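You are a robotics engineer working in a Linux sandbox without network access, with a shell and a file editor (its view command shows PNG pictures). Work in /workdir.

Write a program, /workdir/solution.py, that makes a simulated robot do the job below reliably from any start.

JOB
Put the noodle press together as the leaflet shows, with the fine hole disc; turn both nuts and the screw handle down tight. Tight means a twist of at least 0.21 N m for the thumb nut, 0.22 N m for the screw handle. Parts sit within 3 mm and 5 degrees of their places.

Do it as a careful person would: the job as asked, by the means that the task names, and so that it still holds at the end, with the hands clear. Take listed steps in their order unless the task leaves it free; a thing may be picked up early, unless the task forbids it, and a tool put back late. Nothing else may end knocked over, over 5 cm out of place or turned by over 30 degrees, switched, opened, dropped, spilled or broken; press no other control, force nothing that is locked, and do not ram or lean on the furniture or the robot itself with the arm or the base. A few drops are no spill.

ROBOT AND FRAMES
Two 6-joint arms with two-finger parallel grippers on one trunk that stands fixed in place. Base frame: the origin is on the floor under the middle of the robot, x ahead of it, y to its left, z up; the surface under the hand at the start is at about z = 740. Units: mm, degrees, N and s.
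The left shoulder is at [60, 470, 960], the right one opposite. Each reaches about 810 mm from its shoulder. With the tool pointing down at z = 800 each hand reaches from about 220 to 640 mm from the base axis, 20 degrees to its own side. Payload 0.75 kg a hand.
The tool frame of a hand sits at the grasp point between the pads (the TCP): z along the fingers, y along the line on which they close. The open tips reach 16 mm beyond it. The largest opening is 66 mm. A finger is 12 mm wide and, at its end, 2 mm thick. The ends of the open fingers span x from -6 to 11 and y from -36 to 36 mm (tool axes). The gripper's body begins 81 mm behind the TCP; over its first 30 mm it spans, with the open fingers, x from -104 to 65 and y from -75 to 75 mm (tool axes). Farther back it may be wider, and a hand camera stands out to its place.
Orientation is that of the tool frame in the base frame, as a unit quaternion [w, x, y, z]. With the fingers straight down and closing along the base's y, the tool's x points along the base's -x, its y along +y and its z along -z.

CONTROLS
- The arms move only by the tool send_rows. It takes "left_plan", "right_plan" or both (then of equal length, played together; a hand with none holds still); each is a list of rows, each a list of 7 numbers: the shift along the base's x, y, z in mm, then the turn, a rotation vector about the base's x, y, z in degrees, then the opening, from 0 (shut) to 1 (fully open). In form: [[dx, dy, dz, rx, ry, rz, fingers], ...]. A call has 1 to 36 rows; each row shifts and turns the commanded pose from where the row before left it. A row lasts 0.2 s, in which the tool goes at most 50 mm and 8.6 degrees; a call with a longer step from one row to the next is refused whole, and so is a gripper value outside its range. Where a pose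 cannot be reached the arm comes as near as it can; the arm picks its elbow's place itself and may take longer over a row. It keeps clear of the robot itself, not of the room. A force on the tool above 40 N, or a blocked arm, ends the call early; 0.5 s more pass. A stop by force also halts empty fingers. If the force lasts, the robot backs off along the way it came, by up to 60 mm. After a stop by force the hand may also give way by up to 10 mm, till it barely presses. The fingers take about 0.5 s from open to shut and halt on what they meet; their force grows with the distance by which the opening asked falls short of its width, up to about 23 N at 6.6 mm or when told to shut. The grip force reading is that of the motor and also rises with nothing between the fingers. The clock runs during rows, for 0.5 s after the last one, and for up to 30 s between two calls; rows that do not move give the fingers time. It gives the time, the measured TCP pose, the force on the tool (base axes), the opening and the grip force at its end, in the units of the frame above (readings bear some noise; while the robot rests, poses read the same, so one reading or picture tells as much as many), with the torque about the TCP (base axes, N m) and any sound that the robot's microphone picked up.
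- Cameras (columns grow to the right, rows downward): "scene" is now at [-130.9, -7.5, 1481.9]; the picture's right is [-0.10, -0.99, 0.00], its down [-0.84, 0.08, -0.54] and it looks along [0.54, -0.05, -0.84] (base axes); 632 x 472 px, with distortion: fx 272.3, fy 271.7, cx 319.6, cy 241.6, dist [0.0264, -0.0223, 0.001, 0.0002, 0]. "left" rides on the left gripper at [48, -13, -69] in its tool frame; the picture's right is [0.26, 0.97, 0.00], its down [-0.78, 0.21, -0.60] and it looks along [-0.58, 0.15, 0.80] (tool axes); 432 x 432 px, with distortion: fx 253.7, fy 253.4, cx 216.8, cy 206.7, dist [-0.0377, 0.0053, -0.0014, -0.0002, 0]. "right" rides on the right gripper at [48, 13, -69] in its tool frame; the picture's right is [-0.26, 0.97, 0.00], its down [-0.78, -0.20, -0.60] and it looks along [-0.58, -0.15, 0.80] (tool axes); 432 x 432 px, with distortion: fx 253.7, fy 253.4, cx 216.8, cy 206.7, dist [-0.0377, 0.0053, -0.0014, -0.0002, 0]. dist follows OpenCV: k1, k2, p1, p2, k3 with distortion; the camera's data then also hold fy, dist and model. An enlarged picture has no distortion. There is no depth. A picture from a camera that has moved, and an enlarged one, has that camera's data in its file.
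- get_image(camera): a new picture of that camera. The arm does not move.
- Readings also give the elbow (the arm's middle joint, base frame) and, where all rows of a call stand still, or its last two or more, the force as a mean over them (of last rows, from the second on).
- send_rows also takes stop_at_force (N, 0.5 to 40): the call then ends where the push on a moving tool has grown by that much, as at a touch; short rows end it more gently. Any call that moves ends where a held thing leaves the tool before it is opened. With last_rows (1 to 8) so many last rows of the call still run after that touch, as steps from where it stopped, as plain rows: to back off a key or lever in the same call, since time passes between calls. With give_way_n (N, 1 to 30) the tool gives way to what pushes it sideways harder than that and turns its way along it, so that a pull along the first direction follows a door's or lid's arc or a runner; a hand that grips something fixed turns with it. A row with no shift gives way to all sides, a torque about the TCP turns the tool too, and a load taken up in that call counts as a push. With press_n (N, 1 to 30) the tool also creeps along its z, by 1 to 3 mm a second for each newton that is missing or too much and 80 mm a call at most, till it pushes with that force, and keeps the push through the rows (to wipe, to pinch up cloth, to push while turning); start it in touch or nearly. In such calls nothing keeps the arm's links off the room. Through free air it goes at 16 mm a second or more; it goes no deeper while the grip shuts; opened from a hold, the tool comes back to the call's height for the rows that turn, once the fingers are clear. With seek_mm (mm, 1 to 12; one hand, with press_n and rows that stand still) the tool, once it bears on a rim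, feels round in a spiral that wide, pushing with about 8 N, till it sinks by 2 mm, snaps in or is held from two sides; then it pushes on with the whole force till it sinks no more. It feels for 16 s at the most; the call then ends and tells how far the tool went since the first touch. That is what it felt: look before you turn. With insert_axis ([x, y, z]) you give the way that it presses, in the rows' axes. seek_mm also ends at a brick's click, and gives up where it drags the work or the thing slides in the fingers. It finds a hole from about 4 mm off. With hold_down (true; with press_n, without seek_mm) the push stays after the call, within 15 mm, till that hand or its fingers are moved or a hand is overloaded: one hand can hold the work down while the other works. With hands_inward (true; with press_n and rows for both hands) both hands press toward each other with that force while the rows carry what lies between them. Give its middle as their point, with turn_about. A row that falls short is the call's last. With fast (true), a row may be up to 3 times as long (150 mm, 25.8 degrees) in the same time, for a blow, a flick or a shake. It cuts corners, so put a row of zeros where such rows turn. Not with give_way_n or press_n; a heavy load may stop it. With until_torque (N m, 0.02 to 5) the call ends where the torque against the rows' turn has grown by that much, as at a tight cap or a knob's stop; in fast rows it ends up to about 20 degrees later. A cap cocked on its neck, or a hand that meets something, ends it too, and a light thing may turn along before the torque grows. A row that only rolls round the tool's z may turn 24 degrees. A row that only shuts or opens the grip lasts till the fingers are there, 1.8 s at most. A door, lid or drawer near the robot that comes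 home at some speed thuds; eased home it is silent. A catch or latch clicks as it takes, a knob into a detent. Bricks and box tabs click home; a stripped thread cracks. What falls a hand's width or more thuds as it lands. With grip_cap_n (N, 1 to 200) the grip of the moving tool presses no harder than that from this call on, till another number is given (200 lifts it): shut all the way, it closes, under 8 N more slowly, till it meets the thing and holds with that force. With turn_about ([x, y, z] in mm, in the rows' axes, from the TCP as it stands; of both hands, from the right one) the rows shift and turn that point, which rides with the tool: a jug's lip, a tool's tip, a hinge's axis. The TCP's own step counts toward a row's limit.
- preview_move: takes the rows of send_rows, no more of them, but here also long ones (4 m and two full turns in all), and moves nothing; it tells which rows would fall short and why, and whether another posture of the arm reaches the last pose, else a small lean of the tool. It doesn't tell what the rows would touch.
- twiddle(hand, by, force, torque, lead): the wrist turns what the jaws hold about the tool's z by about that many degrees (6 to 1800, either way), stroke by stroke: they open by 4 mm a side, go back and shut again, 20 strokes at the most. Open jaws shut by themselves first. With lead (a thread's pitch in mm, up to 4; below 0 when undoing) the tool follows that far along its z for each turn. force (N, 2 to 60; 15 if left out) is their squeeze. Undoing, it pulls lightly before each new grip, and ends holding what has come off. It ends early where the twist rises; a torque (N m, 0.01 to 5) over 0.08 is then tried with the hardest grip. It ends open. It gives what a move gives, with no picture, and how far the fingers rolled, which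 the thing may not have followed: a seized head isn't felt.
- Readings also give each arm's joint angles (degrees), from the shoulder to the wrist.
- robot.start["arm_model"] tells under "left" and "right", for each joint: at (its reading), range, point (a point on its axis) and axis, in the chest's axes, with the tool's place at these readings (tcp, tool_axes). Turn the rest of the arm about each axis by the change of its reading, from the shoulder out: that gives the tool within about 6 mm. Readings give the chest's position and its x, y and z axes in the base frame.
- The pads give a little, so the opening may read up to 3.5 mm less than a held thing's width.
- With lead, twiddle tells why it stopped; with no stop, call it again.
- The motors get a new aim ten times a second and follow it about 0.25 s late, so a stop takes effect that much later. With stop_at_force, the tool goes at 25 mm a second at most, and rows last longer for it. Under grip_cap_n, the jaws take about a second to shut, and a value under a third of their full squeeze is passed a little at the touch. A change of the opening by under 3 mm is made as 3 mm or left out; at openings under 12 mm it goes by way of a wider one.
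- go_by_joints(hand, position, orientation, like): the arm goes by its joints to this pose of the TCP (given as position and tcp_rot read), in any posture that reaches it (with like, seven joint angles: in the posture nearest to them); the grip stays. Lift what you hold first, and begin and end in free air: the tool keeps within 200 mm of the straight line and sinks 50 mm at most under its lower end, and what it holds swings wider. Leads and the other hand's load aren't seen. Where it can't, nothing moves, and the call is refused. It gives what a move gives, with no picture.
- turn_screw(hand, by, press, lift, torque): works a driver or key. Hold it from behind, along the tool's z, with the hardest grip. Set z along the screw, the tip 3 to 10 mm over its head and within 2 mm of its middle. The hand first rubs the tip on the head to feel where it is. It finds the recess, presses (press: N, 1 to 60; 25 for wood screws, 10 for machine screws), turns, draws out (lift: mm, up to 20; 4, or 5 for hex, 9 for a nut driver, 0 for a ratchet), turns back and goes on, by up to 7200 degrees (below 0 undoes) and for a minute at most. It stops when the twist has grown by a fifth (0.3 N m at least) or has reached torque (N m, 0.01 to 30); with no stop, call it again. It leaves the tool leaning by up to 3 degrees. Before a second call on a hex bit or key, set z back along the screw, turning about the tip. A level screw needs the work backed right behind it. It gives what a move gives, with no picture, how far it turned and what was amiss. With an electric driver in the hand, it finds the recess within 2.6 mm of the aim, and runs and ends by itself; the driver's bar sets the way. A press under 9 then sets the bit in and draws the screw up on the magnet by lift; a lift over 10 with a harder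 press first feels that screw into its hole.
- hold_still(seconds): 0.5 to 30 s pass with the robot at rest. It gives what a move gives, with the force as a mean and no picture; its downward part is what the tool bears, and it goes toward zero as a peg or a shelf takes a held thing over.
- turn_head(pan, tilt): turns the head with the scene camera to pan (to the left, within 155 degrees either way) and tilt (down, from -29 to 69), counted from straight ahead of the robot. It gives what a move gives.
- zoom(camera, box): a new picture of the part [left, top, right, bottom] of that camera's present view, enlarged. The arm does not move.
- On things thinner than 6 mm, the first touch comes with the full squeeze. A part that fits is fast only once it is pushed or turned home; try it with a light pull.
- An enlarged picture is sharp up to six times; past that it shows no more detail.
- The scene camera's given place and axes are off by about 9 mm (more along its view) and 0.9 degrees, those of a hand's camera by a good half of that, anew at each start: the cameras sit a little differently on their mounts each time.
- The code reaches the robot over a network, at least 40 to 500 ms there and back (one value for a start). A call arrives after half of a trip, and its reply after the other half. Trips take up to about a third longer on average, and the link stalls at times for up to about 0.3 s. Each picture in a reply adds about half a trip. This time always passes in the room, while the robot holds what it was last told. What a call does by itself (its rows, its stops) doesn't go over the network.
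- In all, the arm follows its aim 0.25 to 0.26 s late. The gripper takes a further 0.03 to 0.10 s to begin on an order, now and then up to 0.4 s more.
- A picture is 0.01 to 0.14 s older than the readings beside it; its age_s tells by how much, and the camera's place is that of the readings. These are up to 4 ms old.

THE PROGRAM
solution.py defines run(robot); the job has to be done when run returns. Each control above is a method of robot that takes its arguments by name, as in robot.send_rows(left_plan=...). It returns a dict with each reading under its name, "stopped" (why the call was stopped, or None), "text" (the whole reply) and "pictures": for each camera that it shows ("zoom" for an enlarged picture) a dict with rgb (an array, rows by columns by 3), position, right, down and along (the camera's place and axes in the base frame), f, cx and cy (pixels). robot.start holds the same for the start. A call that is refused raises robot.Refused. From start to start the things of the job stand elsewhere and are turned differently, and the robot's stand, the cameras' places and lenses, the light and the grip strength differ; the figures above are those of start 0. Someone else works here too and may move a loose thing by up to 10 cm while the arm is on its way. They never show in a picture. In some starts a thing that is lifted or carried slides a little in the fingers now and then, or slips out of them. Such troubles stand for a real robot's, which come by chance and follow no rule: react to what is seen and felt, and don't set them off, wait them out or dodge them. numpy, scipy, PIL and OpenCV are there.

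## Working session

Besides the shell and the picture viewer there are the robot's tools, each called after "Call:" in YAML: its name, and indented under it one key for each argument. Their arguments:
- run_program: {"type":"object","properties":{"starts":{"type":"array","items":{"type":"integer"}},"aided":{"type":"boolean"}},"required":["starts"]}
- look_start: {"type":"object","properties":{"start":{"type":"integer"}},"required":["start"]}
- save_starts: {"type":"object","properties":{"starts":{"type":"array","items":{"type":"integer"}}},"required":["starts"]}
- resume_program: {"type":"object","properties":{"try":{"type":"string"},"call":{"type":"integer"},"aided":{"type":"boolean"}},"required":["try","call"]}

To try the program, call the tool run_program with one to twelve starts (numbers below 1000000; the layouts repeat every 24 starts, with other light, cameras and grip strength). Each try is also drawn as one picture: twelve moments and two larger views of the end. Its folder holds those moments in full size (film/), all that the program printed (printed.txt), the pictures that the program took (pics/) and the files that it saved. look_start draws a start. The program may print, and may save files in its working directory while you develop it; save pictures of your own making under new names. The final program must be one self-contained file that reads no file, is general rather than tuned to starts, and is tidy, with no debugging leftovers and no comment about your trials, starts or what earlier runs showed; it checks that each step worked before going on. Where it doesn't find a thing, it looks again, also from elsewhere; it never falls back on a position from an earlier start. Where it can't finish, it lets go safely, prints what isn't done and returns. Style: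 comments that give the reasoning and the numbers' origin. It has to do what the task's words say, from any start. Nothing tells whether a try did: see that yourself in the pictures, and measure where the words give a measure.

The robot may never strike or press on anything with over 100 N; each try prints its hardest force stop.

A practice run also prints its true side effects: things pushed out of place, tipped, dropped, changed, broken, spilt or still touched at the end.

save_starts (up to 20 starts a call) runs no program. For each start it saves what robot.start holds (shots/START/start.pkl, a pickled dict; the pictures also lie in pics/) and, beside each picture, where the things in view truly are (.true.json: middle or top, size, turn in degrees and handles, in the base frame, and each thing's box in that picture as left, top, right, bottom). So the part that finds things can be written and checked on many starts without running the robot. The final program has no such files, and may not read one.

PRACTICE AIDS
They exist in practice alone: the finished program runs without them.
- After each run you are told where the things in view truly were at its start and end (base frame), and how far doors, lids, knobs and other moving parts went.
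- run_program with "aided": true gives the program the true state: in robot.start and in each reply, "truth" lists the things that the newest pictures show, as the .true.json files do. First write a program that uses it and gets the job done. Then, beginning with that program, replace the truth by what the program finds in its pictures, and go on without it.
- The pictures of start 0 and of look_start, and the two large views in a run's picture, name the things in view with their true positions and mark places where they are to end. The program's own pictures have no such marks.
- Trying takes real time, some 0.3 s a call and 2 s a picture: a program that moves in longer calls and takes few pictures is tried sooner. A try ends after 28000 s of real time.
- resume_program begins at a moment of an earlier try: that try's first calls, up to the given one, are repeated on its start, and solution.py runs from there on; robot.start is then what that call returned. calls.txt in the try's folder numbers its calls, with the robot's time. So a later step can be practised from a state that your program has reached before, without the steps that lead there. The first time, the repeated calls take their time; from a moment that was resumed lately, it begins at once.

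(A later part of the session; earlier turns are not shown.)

```bash
cd /workdir; cat src/70_arm.py src/75_find.py src/80_rig.py
```

```text
# ---------------------------------------------------------------- moving one arm

class Trouble(Exception):
    """A step did not work as it should."""


class WrongDisc(Trouble):
    """Seen from near, the disc is not the one with the fine holes."""


# Joint ranges, less a margin for the friction: a command out of reach would be cut short without notice.
LOW, HIGH = np.array([-120, -60, 28, -120, 8, -170.0]), np.array([120, 70, 165, 120, 122, 170.0])
PARK = np.array([0, -25, 105, 0, 100, 0.0])  # high at its own side, out of the scene camera's way
JOINT_ERROR = [1.0, 0.6, 0.8, 2.5, 1.7, 1.5]  # standard deviation of true angle less reading
STRAY = np.array([1.5, 1.5, 1.5, 0.3, 0.3, 0.3])  # the rest of the error, which changes over some 60 degrees of travel
RUN_UP = np.array([0.3, 0.45, 0.4, 0.45, 0.5, 0.8])  # the last stretch of a fine move: 2 to 3 mm for each joint


def spare(q):
    """How far the joints are from the ends of their ranges."""
    return np.minimum(q - LOW, HIGH - q).min()


class Arm(Node):
    """Where the hand truly is, and how to get it somewhere in spite of the joints' friction.

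    Friction acts like play: a joint moves only while its command is a whole band ahead of it. goal is where
    the joints are meant to be and pull is how far the command is ahead of that, in bands.
    """

    def __init__(self, rig, hand):
        self.rig, self.hand, self.link = rig, hand, Linkage(rig.last, hand)
        self.belief, self.parent, self.slots = rig.belief, None, rig.belief.add(self, 15)
        self.belief.spread[self.slots, self.slots] = np.diag(np.square([*JOINT_ERROR, 1.5, 1.5, 1.5, *STRAY]))
        self.errors = np.zeros(15)  # of six joints, of the shoulder's place, and the stray part
        self.q = self.joints
        self.update()
        self.goal, self.pull = self.q, np.zeros(6)
        self.order, self.load, self.held = WIDEST, None, None  # the opening asked for; what it carries, and by which grip
        self.camera = Camera(rig, hand, self, [3.5] * 3 + [0.35] * 3)

    # ---- where it is

    def reading(self, name):
        return self.rig.last[f"{self.hand}_{name}"]

    @property
    def joints(self):
        return np.delete(self.reading("joint angles"), 2) * self.link.mirror

    @property
    def twist(self):
        """The torque against turning clockwise, with the wrist's own friction in it."""
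        return -self.read[:3, 2] @ self.reading("torque")

    @property
    def opening(self):
        return round(max(self.reading("opening"), 0) * 2) / 2

    def update(self):
        self.called = pose(self.reading("position"), Rotation.from_quat(np.roll(self.reading("tcp_rot"), -1)).as_matrix())
        self.note(self.called)

    def note(self, read):
        # The pose is given more finely than the joint angles are.
        q = self.link.inverse(read, self.joints)
        q = self.joints if q is None else q
        keep = np.exp(-max(norm((q - self.q) * (1, 1, 1, 1, 1, 0.3)) - 0.15, 0) / 60)
        stray = slice(self.slots.stop - 6, self.slots.stop)
        self.belief.spread[stray] *= keep
        self.belief.spread[:, stray] *= keep
        self.belief.spread[stray, stray] += np.diag(STRAY ** 2) * (1 - keep ** 2)
        self.errors[9:] *= keep
        self.read, self.q = read, q
        self.correct(0)

    def correct(self, by):
        self.errors += by
        self.local = self.at(self.q)

    def rates(self):
        joints = [gap(self.local, self.at(self.q + step)) * 100 for step in np.eye(6) / 100]
        return np.c_[np.transpose(joints), np.eye(6, 3), np.eye(6)]

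    @property
    def _rest(self):
        return self.errors[9:] + np.r_[self.errors[6:9], 0, 0, 0]

    def at(self, q):
        """The true pose of the tool at these readings."""
        return nudged(self.link.forward(q + self.errors[:6]), self._rest)

    def solve(self, tool, near=None):
        """The readings at which the tool truly has this pose; None if they are out of range."""
        q = self.link.inverse(nudged(tool, -self._rest), near)
        return q - self.errors[:6] if q is not None and spare(q - self.errors[:6]) > 0 else None

    def reach(self, tool, near=None):
        q = self.solve(tool, near)
        if q is None:
            raise Trouble(f"the {self.hand} hand cannot reach that far")
        return q

    def balls(self, q=None, opening=None):
        """Balls that fill the fingers, and those that fill the rest of the hand and the forearm."""
        elbow, wrist, tool = self.link.chain((self.q if q is None else q) + self.errors[:6])
        tool = nudged(tool, self._rest)
        fingers, body = hand_balls(self.hand, self.opening if opening is None else opening)
        forearm = np.c_[np.linspace(elbow, wrist, 7), np.full(7, 40)]
        return moved_balls(tool, fingers), np.r_[moved_balls(tool, body), forearm]

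    def strain(self, tools, obstacles, opening=WIDEST, least=3.0):
        """How awkward it is for the hand to go through these poses; infinite if it cannot."""
        joints = [self.solve(tool) for tool in tools]
        if any(q is None for q in joints) or np.ptp(joints, axis=0).max() > 60:
            return np.inf
        play, room = spare(np.array(joints)), np.inf
        for q in joints[::-1]:
            fingers, body = self.balls(q, opening)
            # The bulky part of the hand is known less well than the fingers, and swings wider.
            room = min(room, obstacles.room(fingers, table=False), obstacles.room(body) - 5)
            if room < least or play < 2.5:
                return np.inf
        return 4 / (room + 1 - least) ** 0.7 + 6 / play + abs(joints[0][3]) / 80 + abs(joints[0][5]) / 500

    # ---- moving

    def _send(self, rows, **options):
        """Plays the rows; gives the reason for a stop, if there was one."""
        for first in range(0, len(rows), 36):
            plan = [[*map(float, row), self.order / WIDEST] for row in rows[first:first + 36]]
            stopped = self.rig.call("send_rows", **{self.hand + "_plan": plan}, **options)["stopped"]
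            if stopped:
                self.forget_command()
                if "held thing left" in stopped:
                    self.rig.forget(self.load)
                    raise Trouble("a thing slipped out of the fingers")
                return stopped
        return None

    def slack(self, q):
        """How far each joint sags, and half its play. At the shoulder both grow with the load, so with the reach."""
        _, wrist, tool = self.link.chain(q)
        load = norm((wrist + 90 * tool[:3, 2] - self.link.shoulder)[:2]) / 500
        return (np.array([0, 1.45 * load + 0.15, 0.25, 0, -0.08, 0]),
                np.array([0.14, 0.77 * load + 0.45, 0.43, 0.16, 0.18, 0.14]))

    def command(self, q):
        sag, band = self.slack(q)
        return self.link.forward(q - sag + self.pull * band)

    def forget_command(self):
        """For when the robot has set the command to the measured pose."""
        sag, band = self.slack(self.q)
        self.goal, self.pull = self.q, (sag / band).clip(-1, 1)

    def follow(self, path, learn=1.0, **options):
        """Takes the joints along the path, a row for each point. Of what they then still lack, the share learn
        is put down to the command, so that the next move makes up for it; in touch with something that is 0."""
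        aim, mark, rows = self.command(self.goal), self.goal, []
        for q in path:
            moves = abs(q - mark) > 0.06
            self.pull, mark = np.where(moves, np.sign(q - mark), self.pull), np.where(moves, q, mark)
            step, aim = gap(aim, self.command(q)), self.command(q)
            count = int(max(norm(step[:3]) / 49, norm(step[3:]) / (23.5 if options.get("fast") else 8.5))) + 1
            rows += [step / count] * count
        idle = abs(np.diff([self.goal, *path], axis=0)).sum(0) < 0.15
        self.goal = path[-1]
        stopped = self._send(rows + [np.zeros(6)], **options)
        if stopped and "torque grew" not in stopped:
            raise Trouble(f"the {self.hand} hand met something")
        if not stopped:
            lack = learn * (self.goal - self.q)
            self.goal, self.pull = self.goal - lack, (self.pull + idle * lack / self.slack(self.q)[1]).clip(-1, 1)
        return stopped

    def eased(self, stops, pace=36.0):
        """A path through these joint angles that starts and ends gently, at most pace mm a row."""
        stops = np.array(stops)
        lengths = [max(norm(gap(self.at(a), self.at(b))[:3]) / pace, abs(b - a).max() / (pace / 5), 1e-6)
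                   for a, b in zip(stops, stops[1:])]
        marks = np.r_[0, np.cumsum(lengths)]
        count = int(marks[-1]) + 3
        speed = np.minimum(np.minimum(np.arange(count), np.arange(count)[::-1]) + 0.7, 3)
        along = np.cumsum(speed) / speed.sum() * marks[-1]
        return np.transpose([np.interp(along, marks, column) for column in stops.T])

    def line(self, tool, pace):
        """The joint angles along the straight line from where the hand is meant to be to this pose."""
        start, path = self.at(self.goal), [self.goal]
        way = gap(start, tool)
        count = int(max(norm(way[:3]), 3 * norm(way[3:])) / pace) + 1
        for k in range(count):
            path.append(self.reach(nudged(start, way * (k + 1) / count), path[-1]))
        return path[1:]

    def glide(self, tool, pace=8.0, learn=1.0, **options):
        return self.follow(self.line(tool, pace), learn, **options)

    def settle(self, tool, onward=-10 * UP, within=0.7):
        """Comes to rest at a pose nearby, each joint arriving the way that it has to go on: then the friction
        is the same each time, and the stroke onward runs straight."""
        q = self.reach(tool, self.goal)
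        stroke = (self.reach(shifted(tool, onward), q) - q) / norm(onward)
        side = np.where(abs(stroke) > 0.006, np.sign(stroke), (-1, 1, 1, 1, -1, -1))
        # Each try lands some 0.4 mm off by chance, so only the first one is believed in full.
        for times, learn in ((1, 1), (1, 0.6), (1, 0.5), (1.5, 0.5), (1.5, 0.5)):
            back = times * RUN_UP * side + 3 * stroke
            self.follow([*self.eased([self.goal, q - back], 15)[1:], q - back, q - back / 2, q], learn)
            if norm(gap(self.place, tool) * (1, 1, 0.4, 0.7, 0.7, 0.4)) < within:
                break

    def push(self, tool, pace=3.0):
        """Goes for a pose that may lie beyond a touch; gives the shift that the hand is then short of it."""
        self.glide(tool, pace, learn=0)
        return gap(self.place, tool)[:3]

    def relax(self):
        """Takes the command back to where the hand is, so that it presses on nothing."""
        step, self.goal = gap(self.command(self.goal), self.command(self.q)), self.q
        self._send([step / 4] * 4)

    def rest(self):
        """Takes the command to the middle of the joints' play, where they do not creep."""
        aim, self.pull = self.command(self.goal), np.zeros(6)
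        self._send([gap(aim, self.command(self.goal)) / 2] * 2)

    def roll(self, to, fast=False, **options):
        """Turns the wrist alone, to that angle."""
        count = int(abs(to - self.goal[5]) / (23 if fast else 8.3)) + 1
        return self.follow(np.linspace(self.goal, [*self.goal[:5], to], count + 1)[1:], fast=fast, **options)

    def grip(self, opening):
        if opening != self.order:
            self.order = opening
            self._send([np.zeros(6)] * 2)
# ---------------------------------------------------------------- finding things anywhere on the table

ZONE = np.array([[220, -640], [760, 640]])  # the part of the table that the arms can work on


def colours(view):
    """Masks for the parts' colours, judged against the table's white in the same picture."""
    smooth = cv2.blur(view.rgb, (3, 3)).astype(np.float32) + 2
    pixel = view.project(grid(np.arange(340, 620, 12), np.arange(-600, 600, 12), [TABLE]))
    pixel = pixel[view.inside(pixel)]
    table = view.sample(pixel, smooth)[:, :] if len(pixel) > 50 else smooth[::9, ::9].reshape(-1, 3)
    red, green, blue = cv2.split(smooth / table[table.sum(1) >= np.quantile(table.sum(1), 0.6)].mean(0))
    # Red and blue over green are about 0.7 and 0.8 for the paint, 1.4 and 0.3 for brass and wood,
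    # and 1.8 and 0.7 for the handle.
    masks = {"green": red < 0.88 * green, "brass": (blue < 0.58 * green) & (red > 1.05 * green),
             "red": (red > 1.4 * green) & (blue > 0.45 * green)}
    return {**masks, "grey": ~(masks["green"] | masks["brass"] | masks["red"])}


def near_edge(view):
    """The x at which the white top begins."""
    xs = np.arange(ZONE[0, 0], 450, 3.0)
    blue = view.sample(view.project(grid(xs, np.arange(-450, 451, 30), [TABLE])).reshape(len(xs), -1, 2))[..., 2]
    level = np.quantile(blue, 0.6, axis=1)
    return xs[np.argmax(level > 0.85 * level.max())]


def colour_share(view, masks, kind, place, offsets=np.zeros((1, 3))):
    """The share of a kind's spots that show their colour (for its worst colour), at each shifted place."""
    shares = []
    for colour, spots in kind.spots.items():
        u, v = view.project(apply(place, spots) + offsets[:, None]).astype(int).transpose(2, 0, 1)
        inside = (u >= 0) & (u < view.width) & (v >= 0) & (v < view.height)
        shares.append((masks[colour][v * inside, u * inside] & inside).mean(1))
    return np.min(shares, 0)


def scan(view, masks, kind, blockers, zone=ZONE):
    """Tries a kind at every place and turn in the zone; gives the likely places, the best first."""
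    cell = 0.2 * (view.eye[2] - TABLE) + 20
    found = []
    for x, y in itertools.product(*(np.arange(a + cell / 2, b + cell / 2, cell) for a, b in zone.T)):
        centre = np.array([x, y, TABLE])
        if view.local(centre)[2] < 60 or not view.inside(view.project(centre), -cell * view.scale(centre) / 2):
            continue
        # Coarse enough that the thing spans some 60 pixels; steps of two of those, or 6 degrees, still hit its edges.
        shrink = int(np.clip(round(min(kind.shape.size, 260) * view.scale(centre) / 60), 1, 6))
        steps = np.arange(-cell / 2, cell / 2, 2 * shrink / view.scale(centre))
        offsets = grid(steps, steps, [0])
        for yaw in np.arange(*kind.yaws):
            place = kind.lying(x, y, yaw)
            share = colour_share(view, masks, kind, place, offsets)
            some, share = offsets[share > 0.45], share[share > 0.45]
            if not len(some):
                continue
            place, some = shifted(place, some.mean(0)), some - some.mean(0)
            trace = Trace(view, kind.shape, place, spacing=2 * shrink, most=60, whole=True)
            maps = view.edge_maps(shrink)
            u, v = ((view.project(apply(place, trace.points) + some[:, None]) + 0.5) / shrink).astype(int).transpose(2, 0, 1)
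            edges = maps[trace.directions(place), v.clip(0, maps.shape[1] - 1), u.clip(0, maps.shape[2] - 1)]
            score = edges @ trace.weight / trace.weight.sum() * (0.5 + share / 2)
            for _ in range(2):
                best = score.argmax()
                found.append((score[best], shifted(place, some[best])))
                score[np.linalg.norm(some - some[best], axis=1) < 25] = 0
    places = []
    for _, place in sorted(found, key=lambda item: -item[0]):
        if all(norm(gap(place, other) * (1, 1, 1, 0.2, 0.2, 0.2)) > 15 for other in places):
            spots = apply(place, np.vstack(list(kind.spots.values())))
            if hidden(spots, view.eye, blockers).mean() < 0.6:
                places.append(place)
                if len(places) == 8:
                    break
    return places


def hole_count(view, disc):
    """How many dark holes a disc shows within its plain rim."""
    steps = np.arange(-24, 24, 0.25)
    face = view.sample(view.project(apply(disc.place, grid(steps, steps, [3]))).reshape(len(steps), -1, 2)).mean(2)
    # Holes of about 3 mm stand out as dips between blurs of 0.7 and 2 mm.
    dips = cv2.GaussianBlur(face, (0, 0), 8) - cv2.GaussianBlur(face, (0, 0), 3)
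    radius = np.hypot(*np.meshgrid(steps, steps))
    deepest = (dips == cv2.dilate(dips, np.ones((13, 13)))) & (radius < 20)
    return int((dips[deepest] > 0.35 * dips[deepest].max()).sum())
# ---------------------------------------------------------------- the robot and what it knows of the table

class Rig:
    def __init__(self, robot):
        self.robot, self.last = robot, robot.start
        self.belief, self.things = Belief(), []
        self.near = ZONE[0, 0]  # how near to the robot the table is known to reach
        self.arms = [Arm(self, "left"), Arm(self, "right")]
        self.head = Camera(self, "scene", None, [9.0] * 3 + [0.9] * 3)

    def ask(self, name, **arguments):
        try:
            return getattr(self.robot, name)(**arguments)
        except self.robot.Refused as refusal:
            raise Trouble(f"the robot refused {name}: {refusal}") from refusal

    def call(self, name, **arguments):
        self.last = self.ask(name, **arguments)
        for arm in self.arms:
            arm.update()
        return self.last

    def other(self, arm):
        return self.arms[arm is self.arms[0]]

    # ---- looking

    def blockers(self, view, but=None):
        out = [(thing.shape, thing.place) for thing in self.things if thing is not but]
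        for arm in self.arms:
            if arm is not but:
                out.append((jaws(arm.opening), arm.place))
            if arm is not view.camera.arm:
                out.append((Balls(arm.balls()[1]), np.eye(4)))
        return out

    def shows(self, view, thing):
        """Whether most of a thing would be in that picture, were it where it is thought to be."""
        whole = len(Trace(view, thing.shape, thing.place, whole=True))
        return len(Trace(view, thing.shape, thing.place, self.blockers(view, thing))) > 0.6 * whole

    def observe(self, view, node, least=0.45, start=None):
        """Fits a thing, or an arm's own fingers, to a picture and learns from the fit if it is a good one.
        Given a start, the fit is sought only there."""
        view.place = view.camera.place
        shape = jaws(node.opening) if node in self.arms else node.shape
        known = node.place, self.belief.expect(node, view.camera)[1], self.blockers(view, node)
        fit = locate(view, shape, *known) if start is None else refine(view, shape, start, *known, 5)
        good = fit.score > least and fit.count >= 12 and fit.surprise < 45
        if good:
            self.belief.take(node, view.camera, fit)
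            view.place = view.camera.place
        return good

    def look(self, camera, *things, points=None):
        """One picture of these things (or of those points); gives the things that were found in it."""
        doubt = max(np.sqrt(np.trace(self.belief.between(thing, camera)[1][:3, :3])) for thing in things)
        points = np.vstack([thing.outline for thing in things]) if points is None else points
        view = camera.shoot(points, 5 + 2 * doubt)
        return [thing for thing in things if self.observe(view, thing)]

    def confirm(self, camera, thing):
        """Looks at a thing that stands on the table. One that has gone is forgotten, and so searched for anew."""
        thing.loosen(flat(0.7, 0.5))
        if not self.look(camera, thing):
            self.forget(thing)
            raise Trouble(f"the {thing.name} is not where it was")

    def forget(self, thing):
        self.things = [other for other in self.things if thing not in (other, other.root)]
        for arm in self.arms:
            if thing and arm.load is thing:
                thing.put(None, thing.place, np.zeros(6))
                arm.load = None

    def discover(self, view, things, zone=ZONE):
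        """Searches a picture for things whose places are not known, and takes in those that it finds."""
        masks = colours(view)
        doubt = np.diag(np.square([5, 5, 0.012 * (view.eye[2] - TABLE), 1, 1, 4]))
        for thing in [thing for thing in things if thing not in self.things]:
            kind, blockers = thing.kind, self.blockers(view)
            taken = Obstacles([(other.kind, other.place) for other in self.things])
            best, best_merit = None, 0.45  # true fits score 0.5 to 0.95
            for place in scan(view, masks, kind, blockers, zone):
                fit = locate(view, kind.shape, place, doubt, blockers)
                shown = fit.count / max(len(Trace(view, kind.shape, fit.place, spacing=4.0, whole=True)), 1)
                merit = fit.merit * min(1, 0.35 + shown, 0.4 + colour_share(view, masks, kind, fit.place)[0])
                # The fit may float a little along the line of sight; the thing itself lies on the table.
                lying = nudged(place, gap(place, fit.place) * (0, 0, 0, 0, 0, 1))
                middle, height = apply(fit.place, kind.shape.middle), apply(lying, kind.shape.middle)
                middle += (middle - view.eye) * (height[2] - middle[2]) / (middle[2] - view.eye[2])
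                lying = shifted(lying, middle - height)
                bulk = moved_balls(lying, np.r_[kind.balls, [[*kind.shape.middle, 4]]])
                if merit > best_merit and taken.room(bulk, table=False) > -4:
                    best, best_merit = lying, merit
            if best is not None:
                # Of the turns that look alike, the one nearest to its last keeps what it bears on the right side.
                turn = yaw_of(thing.place) - yaw_of(best)
                thing.put(None, best @ spun(turn - wrap(turn, kind.period or 360)), flat(25, 8))
                self.things.append(thing)
                self.observe(view, thing, start=best)

    # ---- keeping clear

    def layout(self, but=()):
        return [(thing.kind, thing.place) for thing in self.things if thing not in but]

    def obstacles(self, arm):
        return Obstacles(self.layout(but=[arm.load]), np.vstack(self.other(arm).balls()))

    def swept(self, arm, q):
        """Balls for the arm at these joint angles, with what it carries."""
        balls = list(arm.balls(q))
        if arm.load:
            balls.append(moved_balls(arm.at(q) @ arm.load.local, arm.load.kind.balls))
        return np.vstack(balls)

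    def travel(self, arm, q):
        """Goes by the joints, as low as 20 mm of room on the way allows (less where it starts and ends)."""
        def ladder(q):
            """Ever higher poses over this one: straight up while that is in reach, then by the shoulder."""
            rungs = [q]
            for _ in range(6):
                top = rungs[-1]
                higher = arm.solve(shifted(arm.at(top), 55 * UP), top)
                if higher is None:
                    by = np.clip(top[1] + 35, 0, 9)
                    higher = top + (0, -by, 0, 0, np.clip(HIGH[4] - 3 - top[4], 0, by), 0)
                rungs.append(higher)
            return rungs

        def clear(q, margin):
            tip = arm.at(q)[:3, 3]
            need = min(margin, *(room - 1.5 + margin * norm(tip - place) / 130 for room, place in ends))
            return obstacles.room(self.swept(arm, q)) > need

        obstacles = self.obstacles(arm)
        ends = [(obstacles.room(self.swept(arm, end)), arm.at(end)[:3, 3]) for end in (arm.goal, q)]
        up, down = ladder(arm.goal), ladder(q)
        for margin in (20, 10, 4):
            for first, last in sorted(itertools.product(range(7), repeat=2), key=sum):
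                stops = up[:first + 1] + down[last::-1]
                if all(clear(point, margin) for point in arm.eased(stops, 14)):
                    arm.follow(arm.eased(stops, margin + 8 if arm.load else margin + 18))
                    return
        raise Trouble(f"there is no free way for the {arm.hand} hand")

    def park(self, arm):
        if abs(arm.goal - PARK).max() > 8:
            self.travel(arm, PARK)

    # ---- choosing poses

    def vantage(self, arm, point, distance, rolls=range(-150, 151, 30)):
        """Joint angles at which the hand's camera has a free sight of the point, past the open fingers."""
        obstacles, best = self.obstacles(arm), (np.inf, None)
        blockers = [(thing.shape, thing.place) for thing in self.things if norm((thing.middle - point)[:2]) > 25]
        ahead = apply(arm.camera.local, unit((0, -0.22, 1)) * distance)
        for roll, tilt in itertools.product(rolls, (0, 15, 30)):
            turn = rot((0, 0, bearing(point - arm.link.shoulder))) @ rot((0, 180 - tilt, 0)) @ rot((0, 0, roll))
            tool = pose(point - turn @ ahead, turn)
            cost = arm.strain([tool], obstacles, least=25) + tilt / 30
            if cost < best[0] and not hidden(point[None], (tool @ arm.camera.local)[:3, 3], blockers)[0]:
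                best = cost, arm.solve(tool)
        return best[1]
```

```bash
cd /workdir; cat src/85_plan.py
```

```text
# ---------------------------------------------------------------- where to take a thing, and how to get it to its place

# hold is the tool's pose in the thing's frame; a plumb grip is one by which the wrist can screw the thing home.
Grip = collections.namedtuple("Grip", "hold width opening cost plumb")
Move = collections.namedtuple("Move", "cost thing arm grip seat")
HOVER = 6.0  # the height over a rim from which a thing is lowered


def aimed(point, depth, tilt=0.0, lean=0.0, x=2.0):
    """The tool pose that has a point so deep between the fingers, tilted about the line on which they close
    and leaning across it. The pads' middle is 2 mm to the tool's +x."""
    turn = rot((lean, 0, 0)) @ rot((0, 180 - tilt, 0))
    return pose(point - turn @ (x, 0, TIP - depth), turn)


def grips(point, depth, width, opening, most, lean=0.0, base=pose(), cost=0.0, plumb=False):
    """Grips at every tilt up to most. Tilting keeps the pads flat on upright walls, and adds to the reach."""
    return [Grip(base @ aimed(point, depth, tilt, lean), width, opening, cost + (tilt / 30) ** 2, plumb)
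            for tilt in (*range(-50, 41, 10), 45, 50, 55) if abs(tilt) <= most]


def on_screw(x, z, yaw):
    """Frames at a point of the lying screw, in which a grip comes down on either flat side of the handle."""
    return [pose((x, 0, z), (side, 0, 0)) @ spun(yaw + turn) for side in (90, -90) for turn in (0, 180)]


GRIPS = {
    # The dish is too wide, so it is pinched by its wall. It hangs level when the fingers lean out with the
    # wall's inner side, by 21 degrees.
    DISH: grips((0, 46, 11.5), 6.5, 3.5, 12, 40, -21) + grips((0, -46, 11.5), 6.5, 3.5, 12, 40, 21),
    DISC: grips((0, 0, 2), 4, 51, WIDEST, 50),
    BARREL: grips((0, 0, 44), 9, 50, WIDEST, 55),
    PISTON: grips((0, 0, 65), 9, 17.8, 40, 55),
    # Far away, the bar can only be had by its round boss, with the fingers pointing outward.
    BAR: [grip for x in (0, -25, 25, -50, 50) for grip in grips((x, 0, 8.5), 4.5, 30, 44, 40, cost=abs(x) / 12)]
         + [grip for yaw in range(30, 151, 20) for grip in grips((0, 0, 20), 2, 28, 42, 40, base=spun(yaw), cost=6)],
    NUT: [Grip(aimed((0, 0, 10), 4.5, x=0), 29.7, 46, 0, True), *grips((0, 0, 10), 4.5, 29.7, 46, 55)],
    # The screw can swing between fingers that hold its handle by the ends. By its shank, or by one half of
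    # the handle, it is only carried.
    SCREW: [grip for base in on_screw(0, 90, 90) for grip in grips((0, 0, 0), 6.5, 62, WIDEST, 30, base=base, plumb=True)]
           + [grip for base in on_screw(0, 44, 90) for grip in grips((0, 0, 0), 7, 12, 30, 55, base=base)]
           + [grip for base in on_screw(-21, 90, 0) + on_screw(21, 90, 0)
              for grip in grips((0, 0, 0), 5.5, 18, 34, 55, base=base, cost=3)],
}


def spins(kind):
    """The turns about its own axis that leave a thing looking the same."""
    return range(0, 360, kind.period or 10)


def way_out(tool):
    """The steepest direction in which the fingers leave a thing without brushing it."""
    return unit(UP - tool[:3, 1] * tool[2, 1])


def released(grip):
    """The opening that lets go."""
    return min(grip.width + 12, grip.opening)


class Seat(collections.namedtuple("Seat", "parent local gate lift drop sideways plumb", defaults=(0, 35, 0, 0, False))):
    """Where a thing is to go: a pose on a parent (None for the table). Over that, in mm: gate is the rim that
    it has to pass, lift the height over the rim from which the hand first looks, and drop where it is let go.
    sideways is how far it has to come in from the side."""

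    @property
    def place(self):
        return self.local if self.parent is None else self.parent.place @ self.local

    def turned(self, kind, angle):
        middle = apply(self.local, (0, 0, kind.shape.middle[2]))
        return self._replace(local=turned_about(self.local, middle, angle * UP))

    def way(self, hold):
        """The tool's poses on the way in; the last but one hovers over the rim."""
        place = self.place
        tool = place @ hold
        way = [shifted(tool, (self.gate + HOVER) * UP), shifted(tool, self.drop * UP)]
        if self.sideways:
            # The inner finger passes the ring only if it leans 9 degrees more, which tips the dish on its near edge.
            out = unit((tool - place)[:3, 3] * (1, 1, 0))
            way = [turned_about(each, place[:3, 3] + 41 * out, 9 * np.cross(UP, out)) for each in way]
            side = self.parent.place[:3, 1]
            way.insert(0, shifted(way[0], self.sideways * side * np.sign(side @ out) + 6 * UP))
        return [shifted(way[0], self.lift * UP)] + way


def in_line(held):
    """Whether a screw with this pose in the tool's frame points along the fingers."""
    return norm(swing(-held[:3, 2], UP)) < 5


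def folding(arm, frame, held, obstacles):
    """The strain and the tool's poses of swinging the screw upright between the fingers, which hold it by the ends
    of its handle. Its shank goes under the cross bar's edge, and the hand rises round that edge."""
    def at(angle, clear=0.0, back=0.0):
        along = rot(angle * np.cross(UP, out)) @ UP
        across = np.cross(np.cross(UP, out), along)
        # The shank, of radius 6, bears on the edge 18 mm from its tip.
        return pose(edge + (72 + back) * along + (6 + clear) * across - turn @ apply(held, HANDLE), turn)

    shank, options = -held[:3, 2], []
    start = np.degrees(np.arctan2(abs(shank[0]), shank[2]))
    for side in (1, -1):
        out, edge = side * frame.place[:3, 1], apply(frame.place, (0, side * 15, BAR_SEAT))
        turn = rot((0, 0, bearing(out * np.sign(shank[0])))) @ rot((0, 180, 0))
        way = [at(start, 10, 40), at(start, 10), *map(at, np.linspace(start, 0, int(start / 6) + 2)), at(0, 10), at(0, 10, 60)]
        options.append((arm.strain([way[0], *way[1::3]], obstacles), way))
    return min(options, key=lambda option: option[0])


class Planner:
    """Chooses hand, grip and turn for taking one thing somewhere. others are the kinds and poses of the rest."""

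    def __init__(self, rig, thing, others=None):
        self.rig, self.thing, self.kind = rig, thing, thing.kind
        self.others = rig.layout(but=[thing]) if others is None else others
        self.obstacles = Obstacles(self.others)
        self.grips = sorted(GRIPS[self.kind], key=lambda grip: grip.cost)
        self._takes = {}

    def take(self, arm, grip, place):
        """The least strain with which this grip takes the thing from a place, and the grip so turned."""
        key = arm, id(grip), place.tobytes()
        if key not in self._takes:
            options = [(np.inf, None)]
            for hold in (spun(spin) @ grip.hold for spin in spins(self.kind)):
                tool = place @ hold
                # The tips stay off the table, at the cost of a shallower grip. Only for a disc they go right down.
                sunk = max(0, TABLE + (0 if self.kind is DISC else 1.5) - lowest_tip(tool, grip.opening))
                if tool[2, 2] < -0.45 and sunk < (8 if self.kind is DISC else 3):
                    tool = shifted(tool, sunk * UP)
                    way = [shifted(tool, by * way_out(tool)) for by in (60, 25, 0)]
                    options.append((arm.strain(way, self.obstacles, grip.opening) + sunk / 2,
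                                    grip._replace(hold=inv(place) @ tool)))
            self._takes[key] = min(options, key=lambda option: option[0])
        return self._takes[key]

    def options(self, arms, place=None):
        """Cost, hand and grip for each way to take the thing: from a place, or as it is now."""
        holder = self.thing.parent
        if place is None and holder in self.rig.arms:
            return [(0.0, holder, holder.held._replace(hold=inv(self.thing.local)))] * (holder in arms)
        place = self.thing.place if place is None else place
        takes = ((arm, *self.take(arm, grip, place)) for grip in self.grips for arm in arms)
        return ((cost + grip.cost, arm, grip) for arm, cost, grip in takes if grip)

    def takers(self):
        return [arm for arm in self.rig.arms if any(self.options([arm]))]

    def put(self, arm, grip, seat):
        """The least strain with which the thing, so held, goes to the seat, and the seat so turned."""
        if seat.plumb and not grip.plumb:
            return np.inf, None
        if seat.plumb and self.kind is SCREW and not in_line(inv(grip.hold)):
            cost = folding(arm, seat.parent, inv(grip.hold), self.obstacles)[0]
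            return cost, seat if np.isfinite(cost) else None
        options = [(np.inf, None)]
        for angle in spins(self.kind) if seat.parent and self.kind is not SCREW else range(0, 360, 20):
            turned = seat.turned(self.kind, angle)
            way = turned.way(grip.hold)
            way[-1] = shifted(way[-1], (3 if seat.parent else 7) * UP)  # at the very end the fingers may touch
            cost = arm.strain(way, self.obstacles, released(grip), least=1)
            if np.isfinite(cost):
                # Up to the seat itself, the thing needs room of its own.
                load = [moved_balls(tool @ inv(grip.hold), self.kind.balls) for tool in way[:-2 if seat.parent else None]]
                if self.obstacles.room(np.vstack(load), table=False) > (4 if seat.parent else 18):
                    options.append((cost, turned))
        return min(options, key=lambda option: option[0])

    def direct(self, seat, arms, place=None):
        """The best move straight to the seat; None if there is none."""
        best = None
        for cost, arm, grip in self.options(arms, place):
            if best and grip.cost > best.cost:
                break
            if not best or cost < best.cost:
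                more, turned = self.put(arm, grip, seat)
                if turned and (not best or cost + more < best.cost):
                    best = Move(cost + more, self.thing, arm, grip, turned)
        return best

    def aside(self, toward, onward):
        """The best move to a free spot on the table, near one of these arms. onward tells what it would cost
        to go on from a pose there, or None if that pose will not do."""
        def beyond(point, arms):
            return min(max(norm((point - arm.link.shoulder)[:2]) - 470, 0) for arm in arms)

        def promise(spot):
            room = self.obstacles.room(np.array([[*spot, radius]]), table=False, enough=60)
            return np.inf if room < 15 else (1.5 * beyond(spot, toward) + beyond(spot, takers) - 2 * room
                                             + 0.1 * norm(spot - self.thing.middle))

        takers = self.takers()
        if not takers:
            return None
        lying = self.kind.lying(0, 0)
        lying = shifted(lying, -apply(lying, self.kind.shape.middle) * (1, 1, 0))
        radius = np.ptp(apply(lying, self.kind.balls[:, :3])[:, :2], axis=0).min() / 2
        spots = grid(np.arange(self.rig.near + 30 + radius, 600, 35), np.arange(-560, 561, 35), [TABLE + 10])
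        moves = []
        for spot in sorted(spots, key=promise)[:90]:
            seat = Seat(None, shifted(lying, spot * (1, 1, 0)))
            # A first guess at the turn spares most of the search for a move.
            move = any(onward(seat.turned(self.kind, angle).place) is not None
                       for angle in range(0, max(self.kind.period, 1), 60)) and self.direct(seat, takers)
            if move and apply(move.seat.place, self.kind.balls[:, :3])[:, 0].min() > self.rig.near + 20:
                more = onward(move.seat.place)
                moves += [] if more is None else [move._replace(cost=move.cost + more)]
            if len(moves) == 3:
                break
        return min(moves, key=lambda move: move.cost, default=None)

    def route(self, seat, arms):
        """The move to the seat, or else one to a spot from which another hand or grip gets the thing there."""
        def onward(place):
            move = self.direct(seat, putters, place)
            return move and move.cost

        move = self.direct(seat, arms)
        if move:
            return move
        putters = [arm for arm in arms if any(np.isfinite(self.put(arm, grip, seat)[0]) for grip in self.grips)]
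        return self.aside(putters, onward) if putters else None


def make_room(rig, thing, seat, arms, movable):
    """A move that takes away one of the movable parts, if that part keeps the thing from its seat."""
    def distance(other):
        return min(norm((other.middle - point)[:2]) for point in (thing.middle, seat.place[:3, 3]))

    for other in sorted((other for other in movable if distance(other) < 220), key=distance):
        rest = rig.layout(but=[thing, other])
        if Planner(rig, thing, rest).route(seat, arms):
            def onward(place):
                middle = apply(place, other.shape.middle)
                return 0 if min(norm((middle - point)[:2]) for point in (thing.middle, seat.place[:3, 3])) > 220 else None

            move = Planner(rig, other).aside(rig.arms, onward)
            if move:
                return move
    return None


# ---------------------------------------------------------------- bringing the frame within reach

# path holds the frame's poses; in_way the loose parts that lie on it.
Haul = collections.namedtuple("Haul", "cost arm post path in_way hold")
PINCH = 96.0  # where a post is pinched: just over the bridge, as low as the fingers get


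def workable(arm, frame, margin=0.0):
    """Whether this arm's wrist gets upright over both studs and over the screw, even margin mm farther out."""
    for point in ((0, 0, BOSS_TOP + 115), (-STUD, 0, STUD_TOP + 42), (STUD, 0, STUD_TOP + 42)):
        point = apply(frame, point)
        out = unit((point - arm.link.shoulder) * (1, 1, 0))
        q = arm.solve(pose(point + margin * out, rot((0, 0, bearing(out))) @ rot((0, 180, 0))))
        if q is None or spare(q) < 3:
            return False
    return True


def towed(frame, post, step):
    """The frame's pose after one post is pulled by a small step. It trails like a cart, held back by the friction
    under its base, which on average acts 62 mm from the middle."""
    across = np.cross(UP, frame[:3, 0]) * post
    turn = np.degrees(across @ step / (62 ** 2 + post ** 2))
    return shifted(turned_about(frame, apply(frame, (post, 0, 0)), turn * UP), step)


def hauls(rig, frame, movable):
    """All pulls on a post, straight or curved, that make the frame workable and keep it off what must stay."""
    base = np.c_[grid(np.linspace(-85, 85, 9), np.linspace(-55, 55, 6), [8]), np.full(54, 10)]
    fixed = Obstacles(rig.layout(but=[thing for thing in rig.things if thing.root is frame or thing in movable]))
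    loose = {thing: Obstacles([(thing.kind, thing.place)]) for thing in movable}
    at_start = fixed.room(moved_balls(frame.place, base), table=False)
    found = []
    for arm, post, aside, bend in itertools.product(rig.arms, (-STUD, STUD), range(-80, 81, 10), (0, -2, 2, -4, 4)):
        way = bearing(arm.link.shoulder - apply(frame.place, (post, 0, 0))) + aside
        path, overhang = [frame.place], 0
        while len(path) < 42 and not workable(arm, path[-1], 12):
            path.append(towed(path[-1], post, 10 * rot((0, 0, way + bend * len(path)))[:, 0]))
            balls = moved_balls(path[-1], base)
            overhang = max(overhang, rig.near - balls[:, 0].min())  # a corner may stand out over the table's edge
            if fixed.room(balls, table=False) < min(at_start - 1 + len(path), 14) or overhang > 35:
                break
        else:
            if len(path) < 42:
                lane = np.vstack([moved_balls(place, base) for place in path[::-3]])
                in_way = {thing for thing in movable if loose[thing].room(lane, table=False) < 15}
                relays = sum(norm((thing.middle - arm.link.shoulder)[:2]) > 620 for thing in movable)
                # A frame that is pushed by its rear post would jack-knife.
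                pushed = max(0, 0.3 - np.sign(post) * np.cos(np.radians(way - yaw_of(frame.place))))
                cost = len(path) / 8 + len(in_way) + 0.7 * relays + 4 * pushed + overhang / 15 + abs(bend) / 6
                found.append(Haul(cost, arm, post, path, in_way, None))
    return sorted(found, key=lambda haul: haul.cost)


def layout_after(rig, frame, place, but=()):
    """The kinds and poses of the things, with the frame and what it bears moved to a place."""
    move = place @ inv(frame.place)
    return [(thing.kind, move @ thing.place if thing.root is frame else thing.place)
            for thing in rig.things if thing not in but]


def pinches(rig, haul, frame):
    """The same haul with its best hold on the post, as the tool's pose at the start; None if there is none."""
    arm, best = haul.arm, None
    poses = [haul.path[k] for k in (0, len(haul.path) // 2, -1)]
    posts = [apply(place, (haul.post, 0, PINCH)) for place in poses]
    pull = unit(posts[-1] - posts[0])
    scenes = [Obstacles(layout_after(rig, frame, place, haul.in_way)) for place in poses]
    for yaw, tilt in itertools.product(range(0, 360, 15), (-55, -45, 35, 45, 55)):
        tool = upright(*posts[0], yaw) @ aimed((0, 0, 0), 11, tilt)
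        # Pulled along the line on which the fingers close, the post cannot creep out between them.
        cost = haul.cost + 3 * (1 - (tool[:3, 1] @ pull) ** 2)
        if best is None or cost < best.cost:
            for post, scene in zip(posts, scenes):
                there = shifted(tool, post - posts[0])
                cost += arm.strain([shifted(there, by * way_off(tool)) for by in (40, 20, 0)], scene, 36) / 3
                if np.isinf(cost):
                    break
            if cost < (best.cost if best else np.inf):
                best = haul._replace(cost=cost, hold=tool)
    return best


def way_off(tool):
    """The direction in which tilted fingers leave an upright post."""
    return unit(unit(-tool[:3, 2] * (1, 1, 0)) + 0.4 * UP)


def best_haul(rig, frame, movable):
    best = None
    for haul in hauls(rig, frame, movable):
        if best and haul.cost + 1.5 > best.cost:
            break
        haul = pinches(rig, haul, frame)
        if haul and (best is None or haul.cost < best.cost):
            best = haul
    for thing in movable if best else ():
        # What the frame would shut in has to go first as well.
        if not Planner(rig, thing, layout_after(rig, frame, best.path[-1], [thing, *best.in_way])).takers():
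            best.in_way.add(thing)
    return best


def out_of_way(rig, frame, haul, thing):
    """A move that takes a part off the frame's path, to where the hauling arm gets at it afterwards."""
    def onward(place):
        if lane.room(moved_balls(place, thing.kind.balls), table=False) > 25:
            for grip in later.grips:
                cost = later.take(haul.arm, grip, place)[0] + grip.cost
                if np.isfinite(cost):
                    return cost
        return None

    lane = Obstacles([(FRAME, place) for place in haul.path[::-2]])
    later = Planner(rig, thing, layout_after(rig, frame, haul.path[-1], [thing]))
    return Planner(rig, thing).aside([haul.arm], onward)
```

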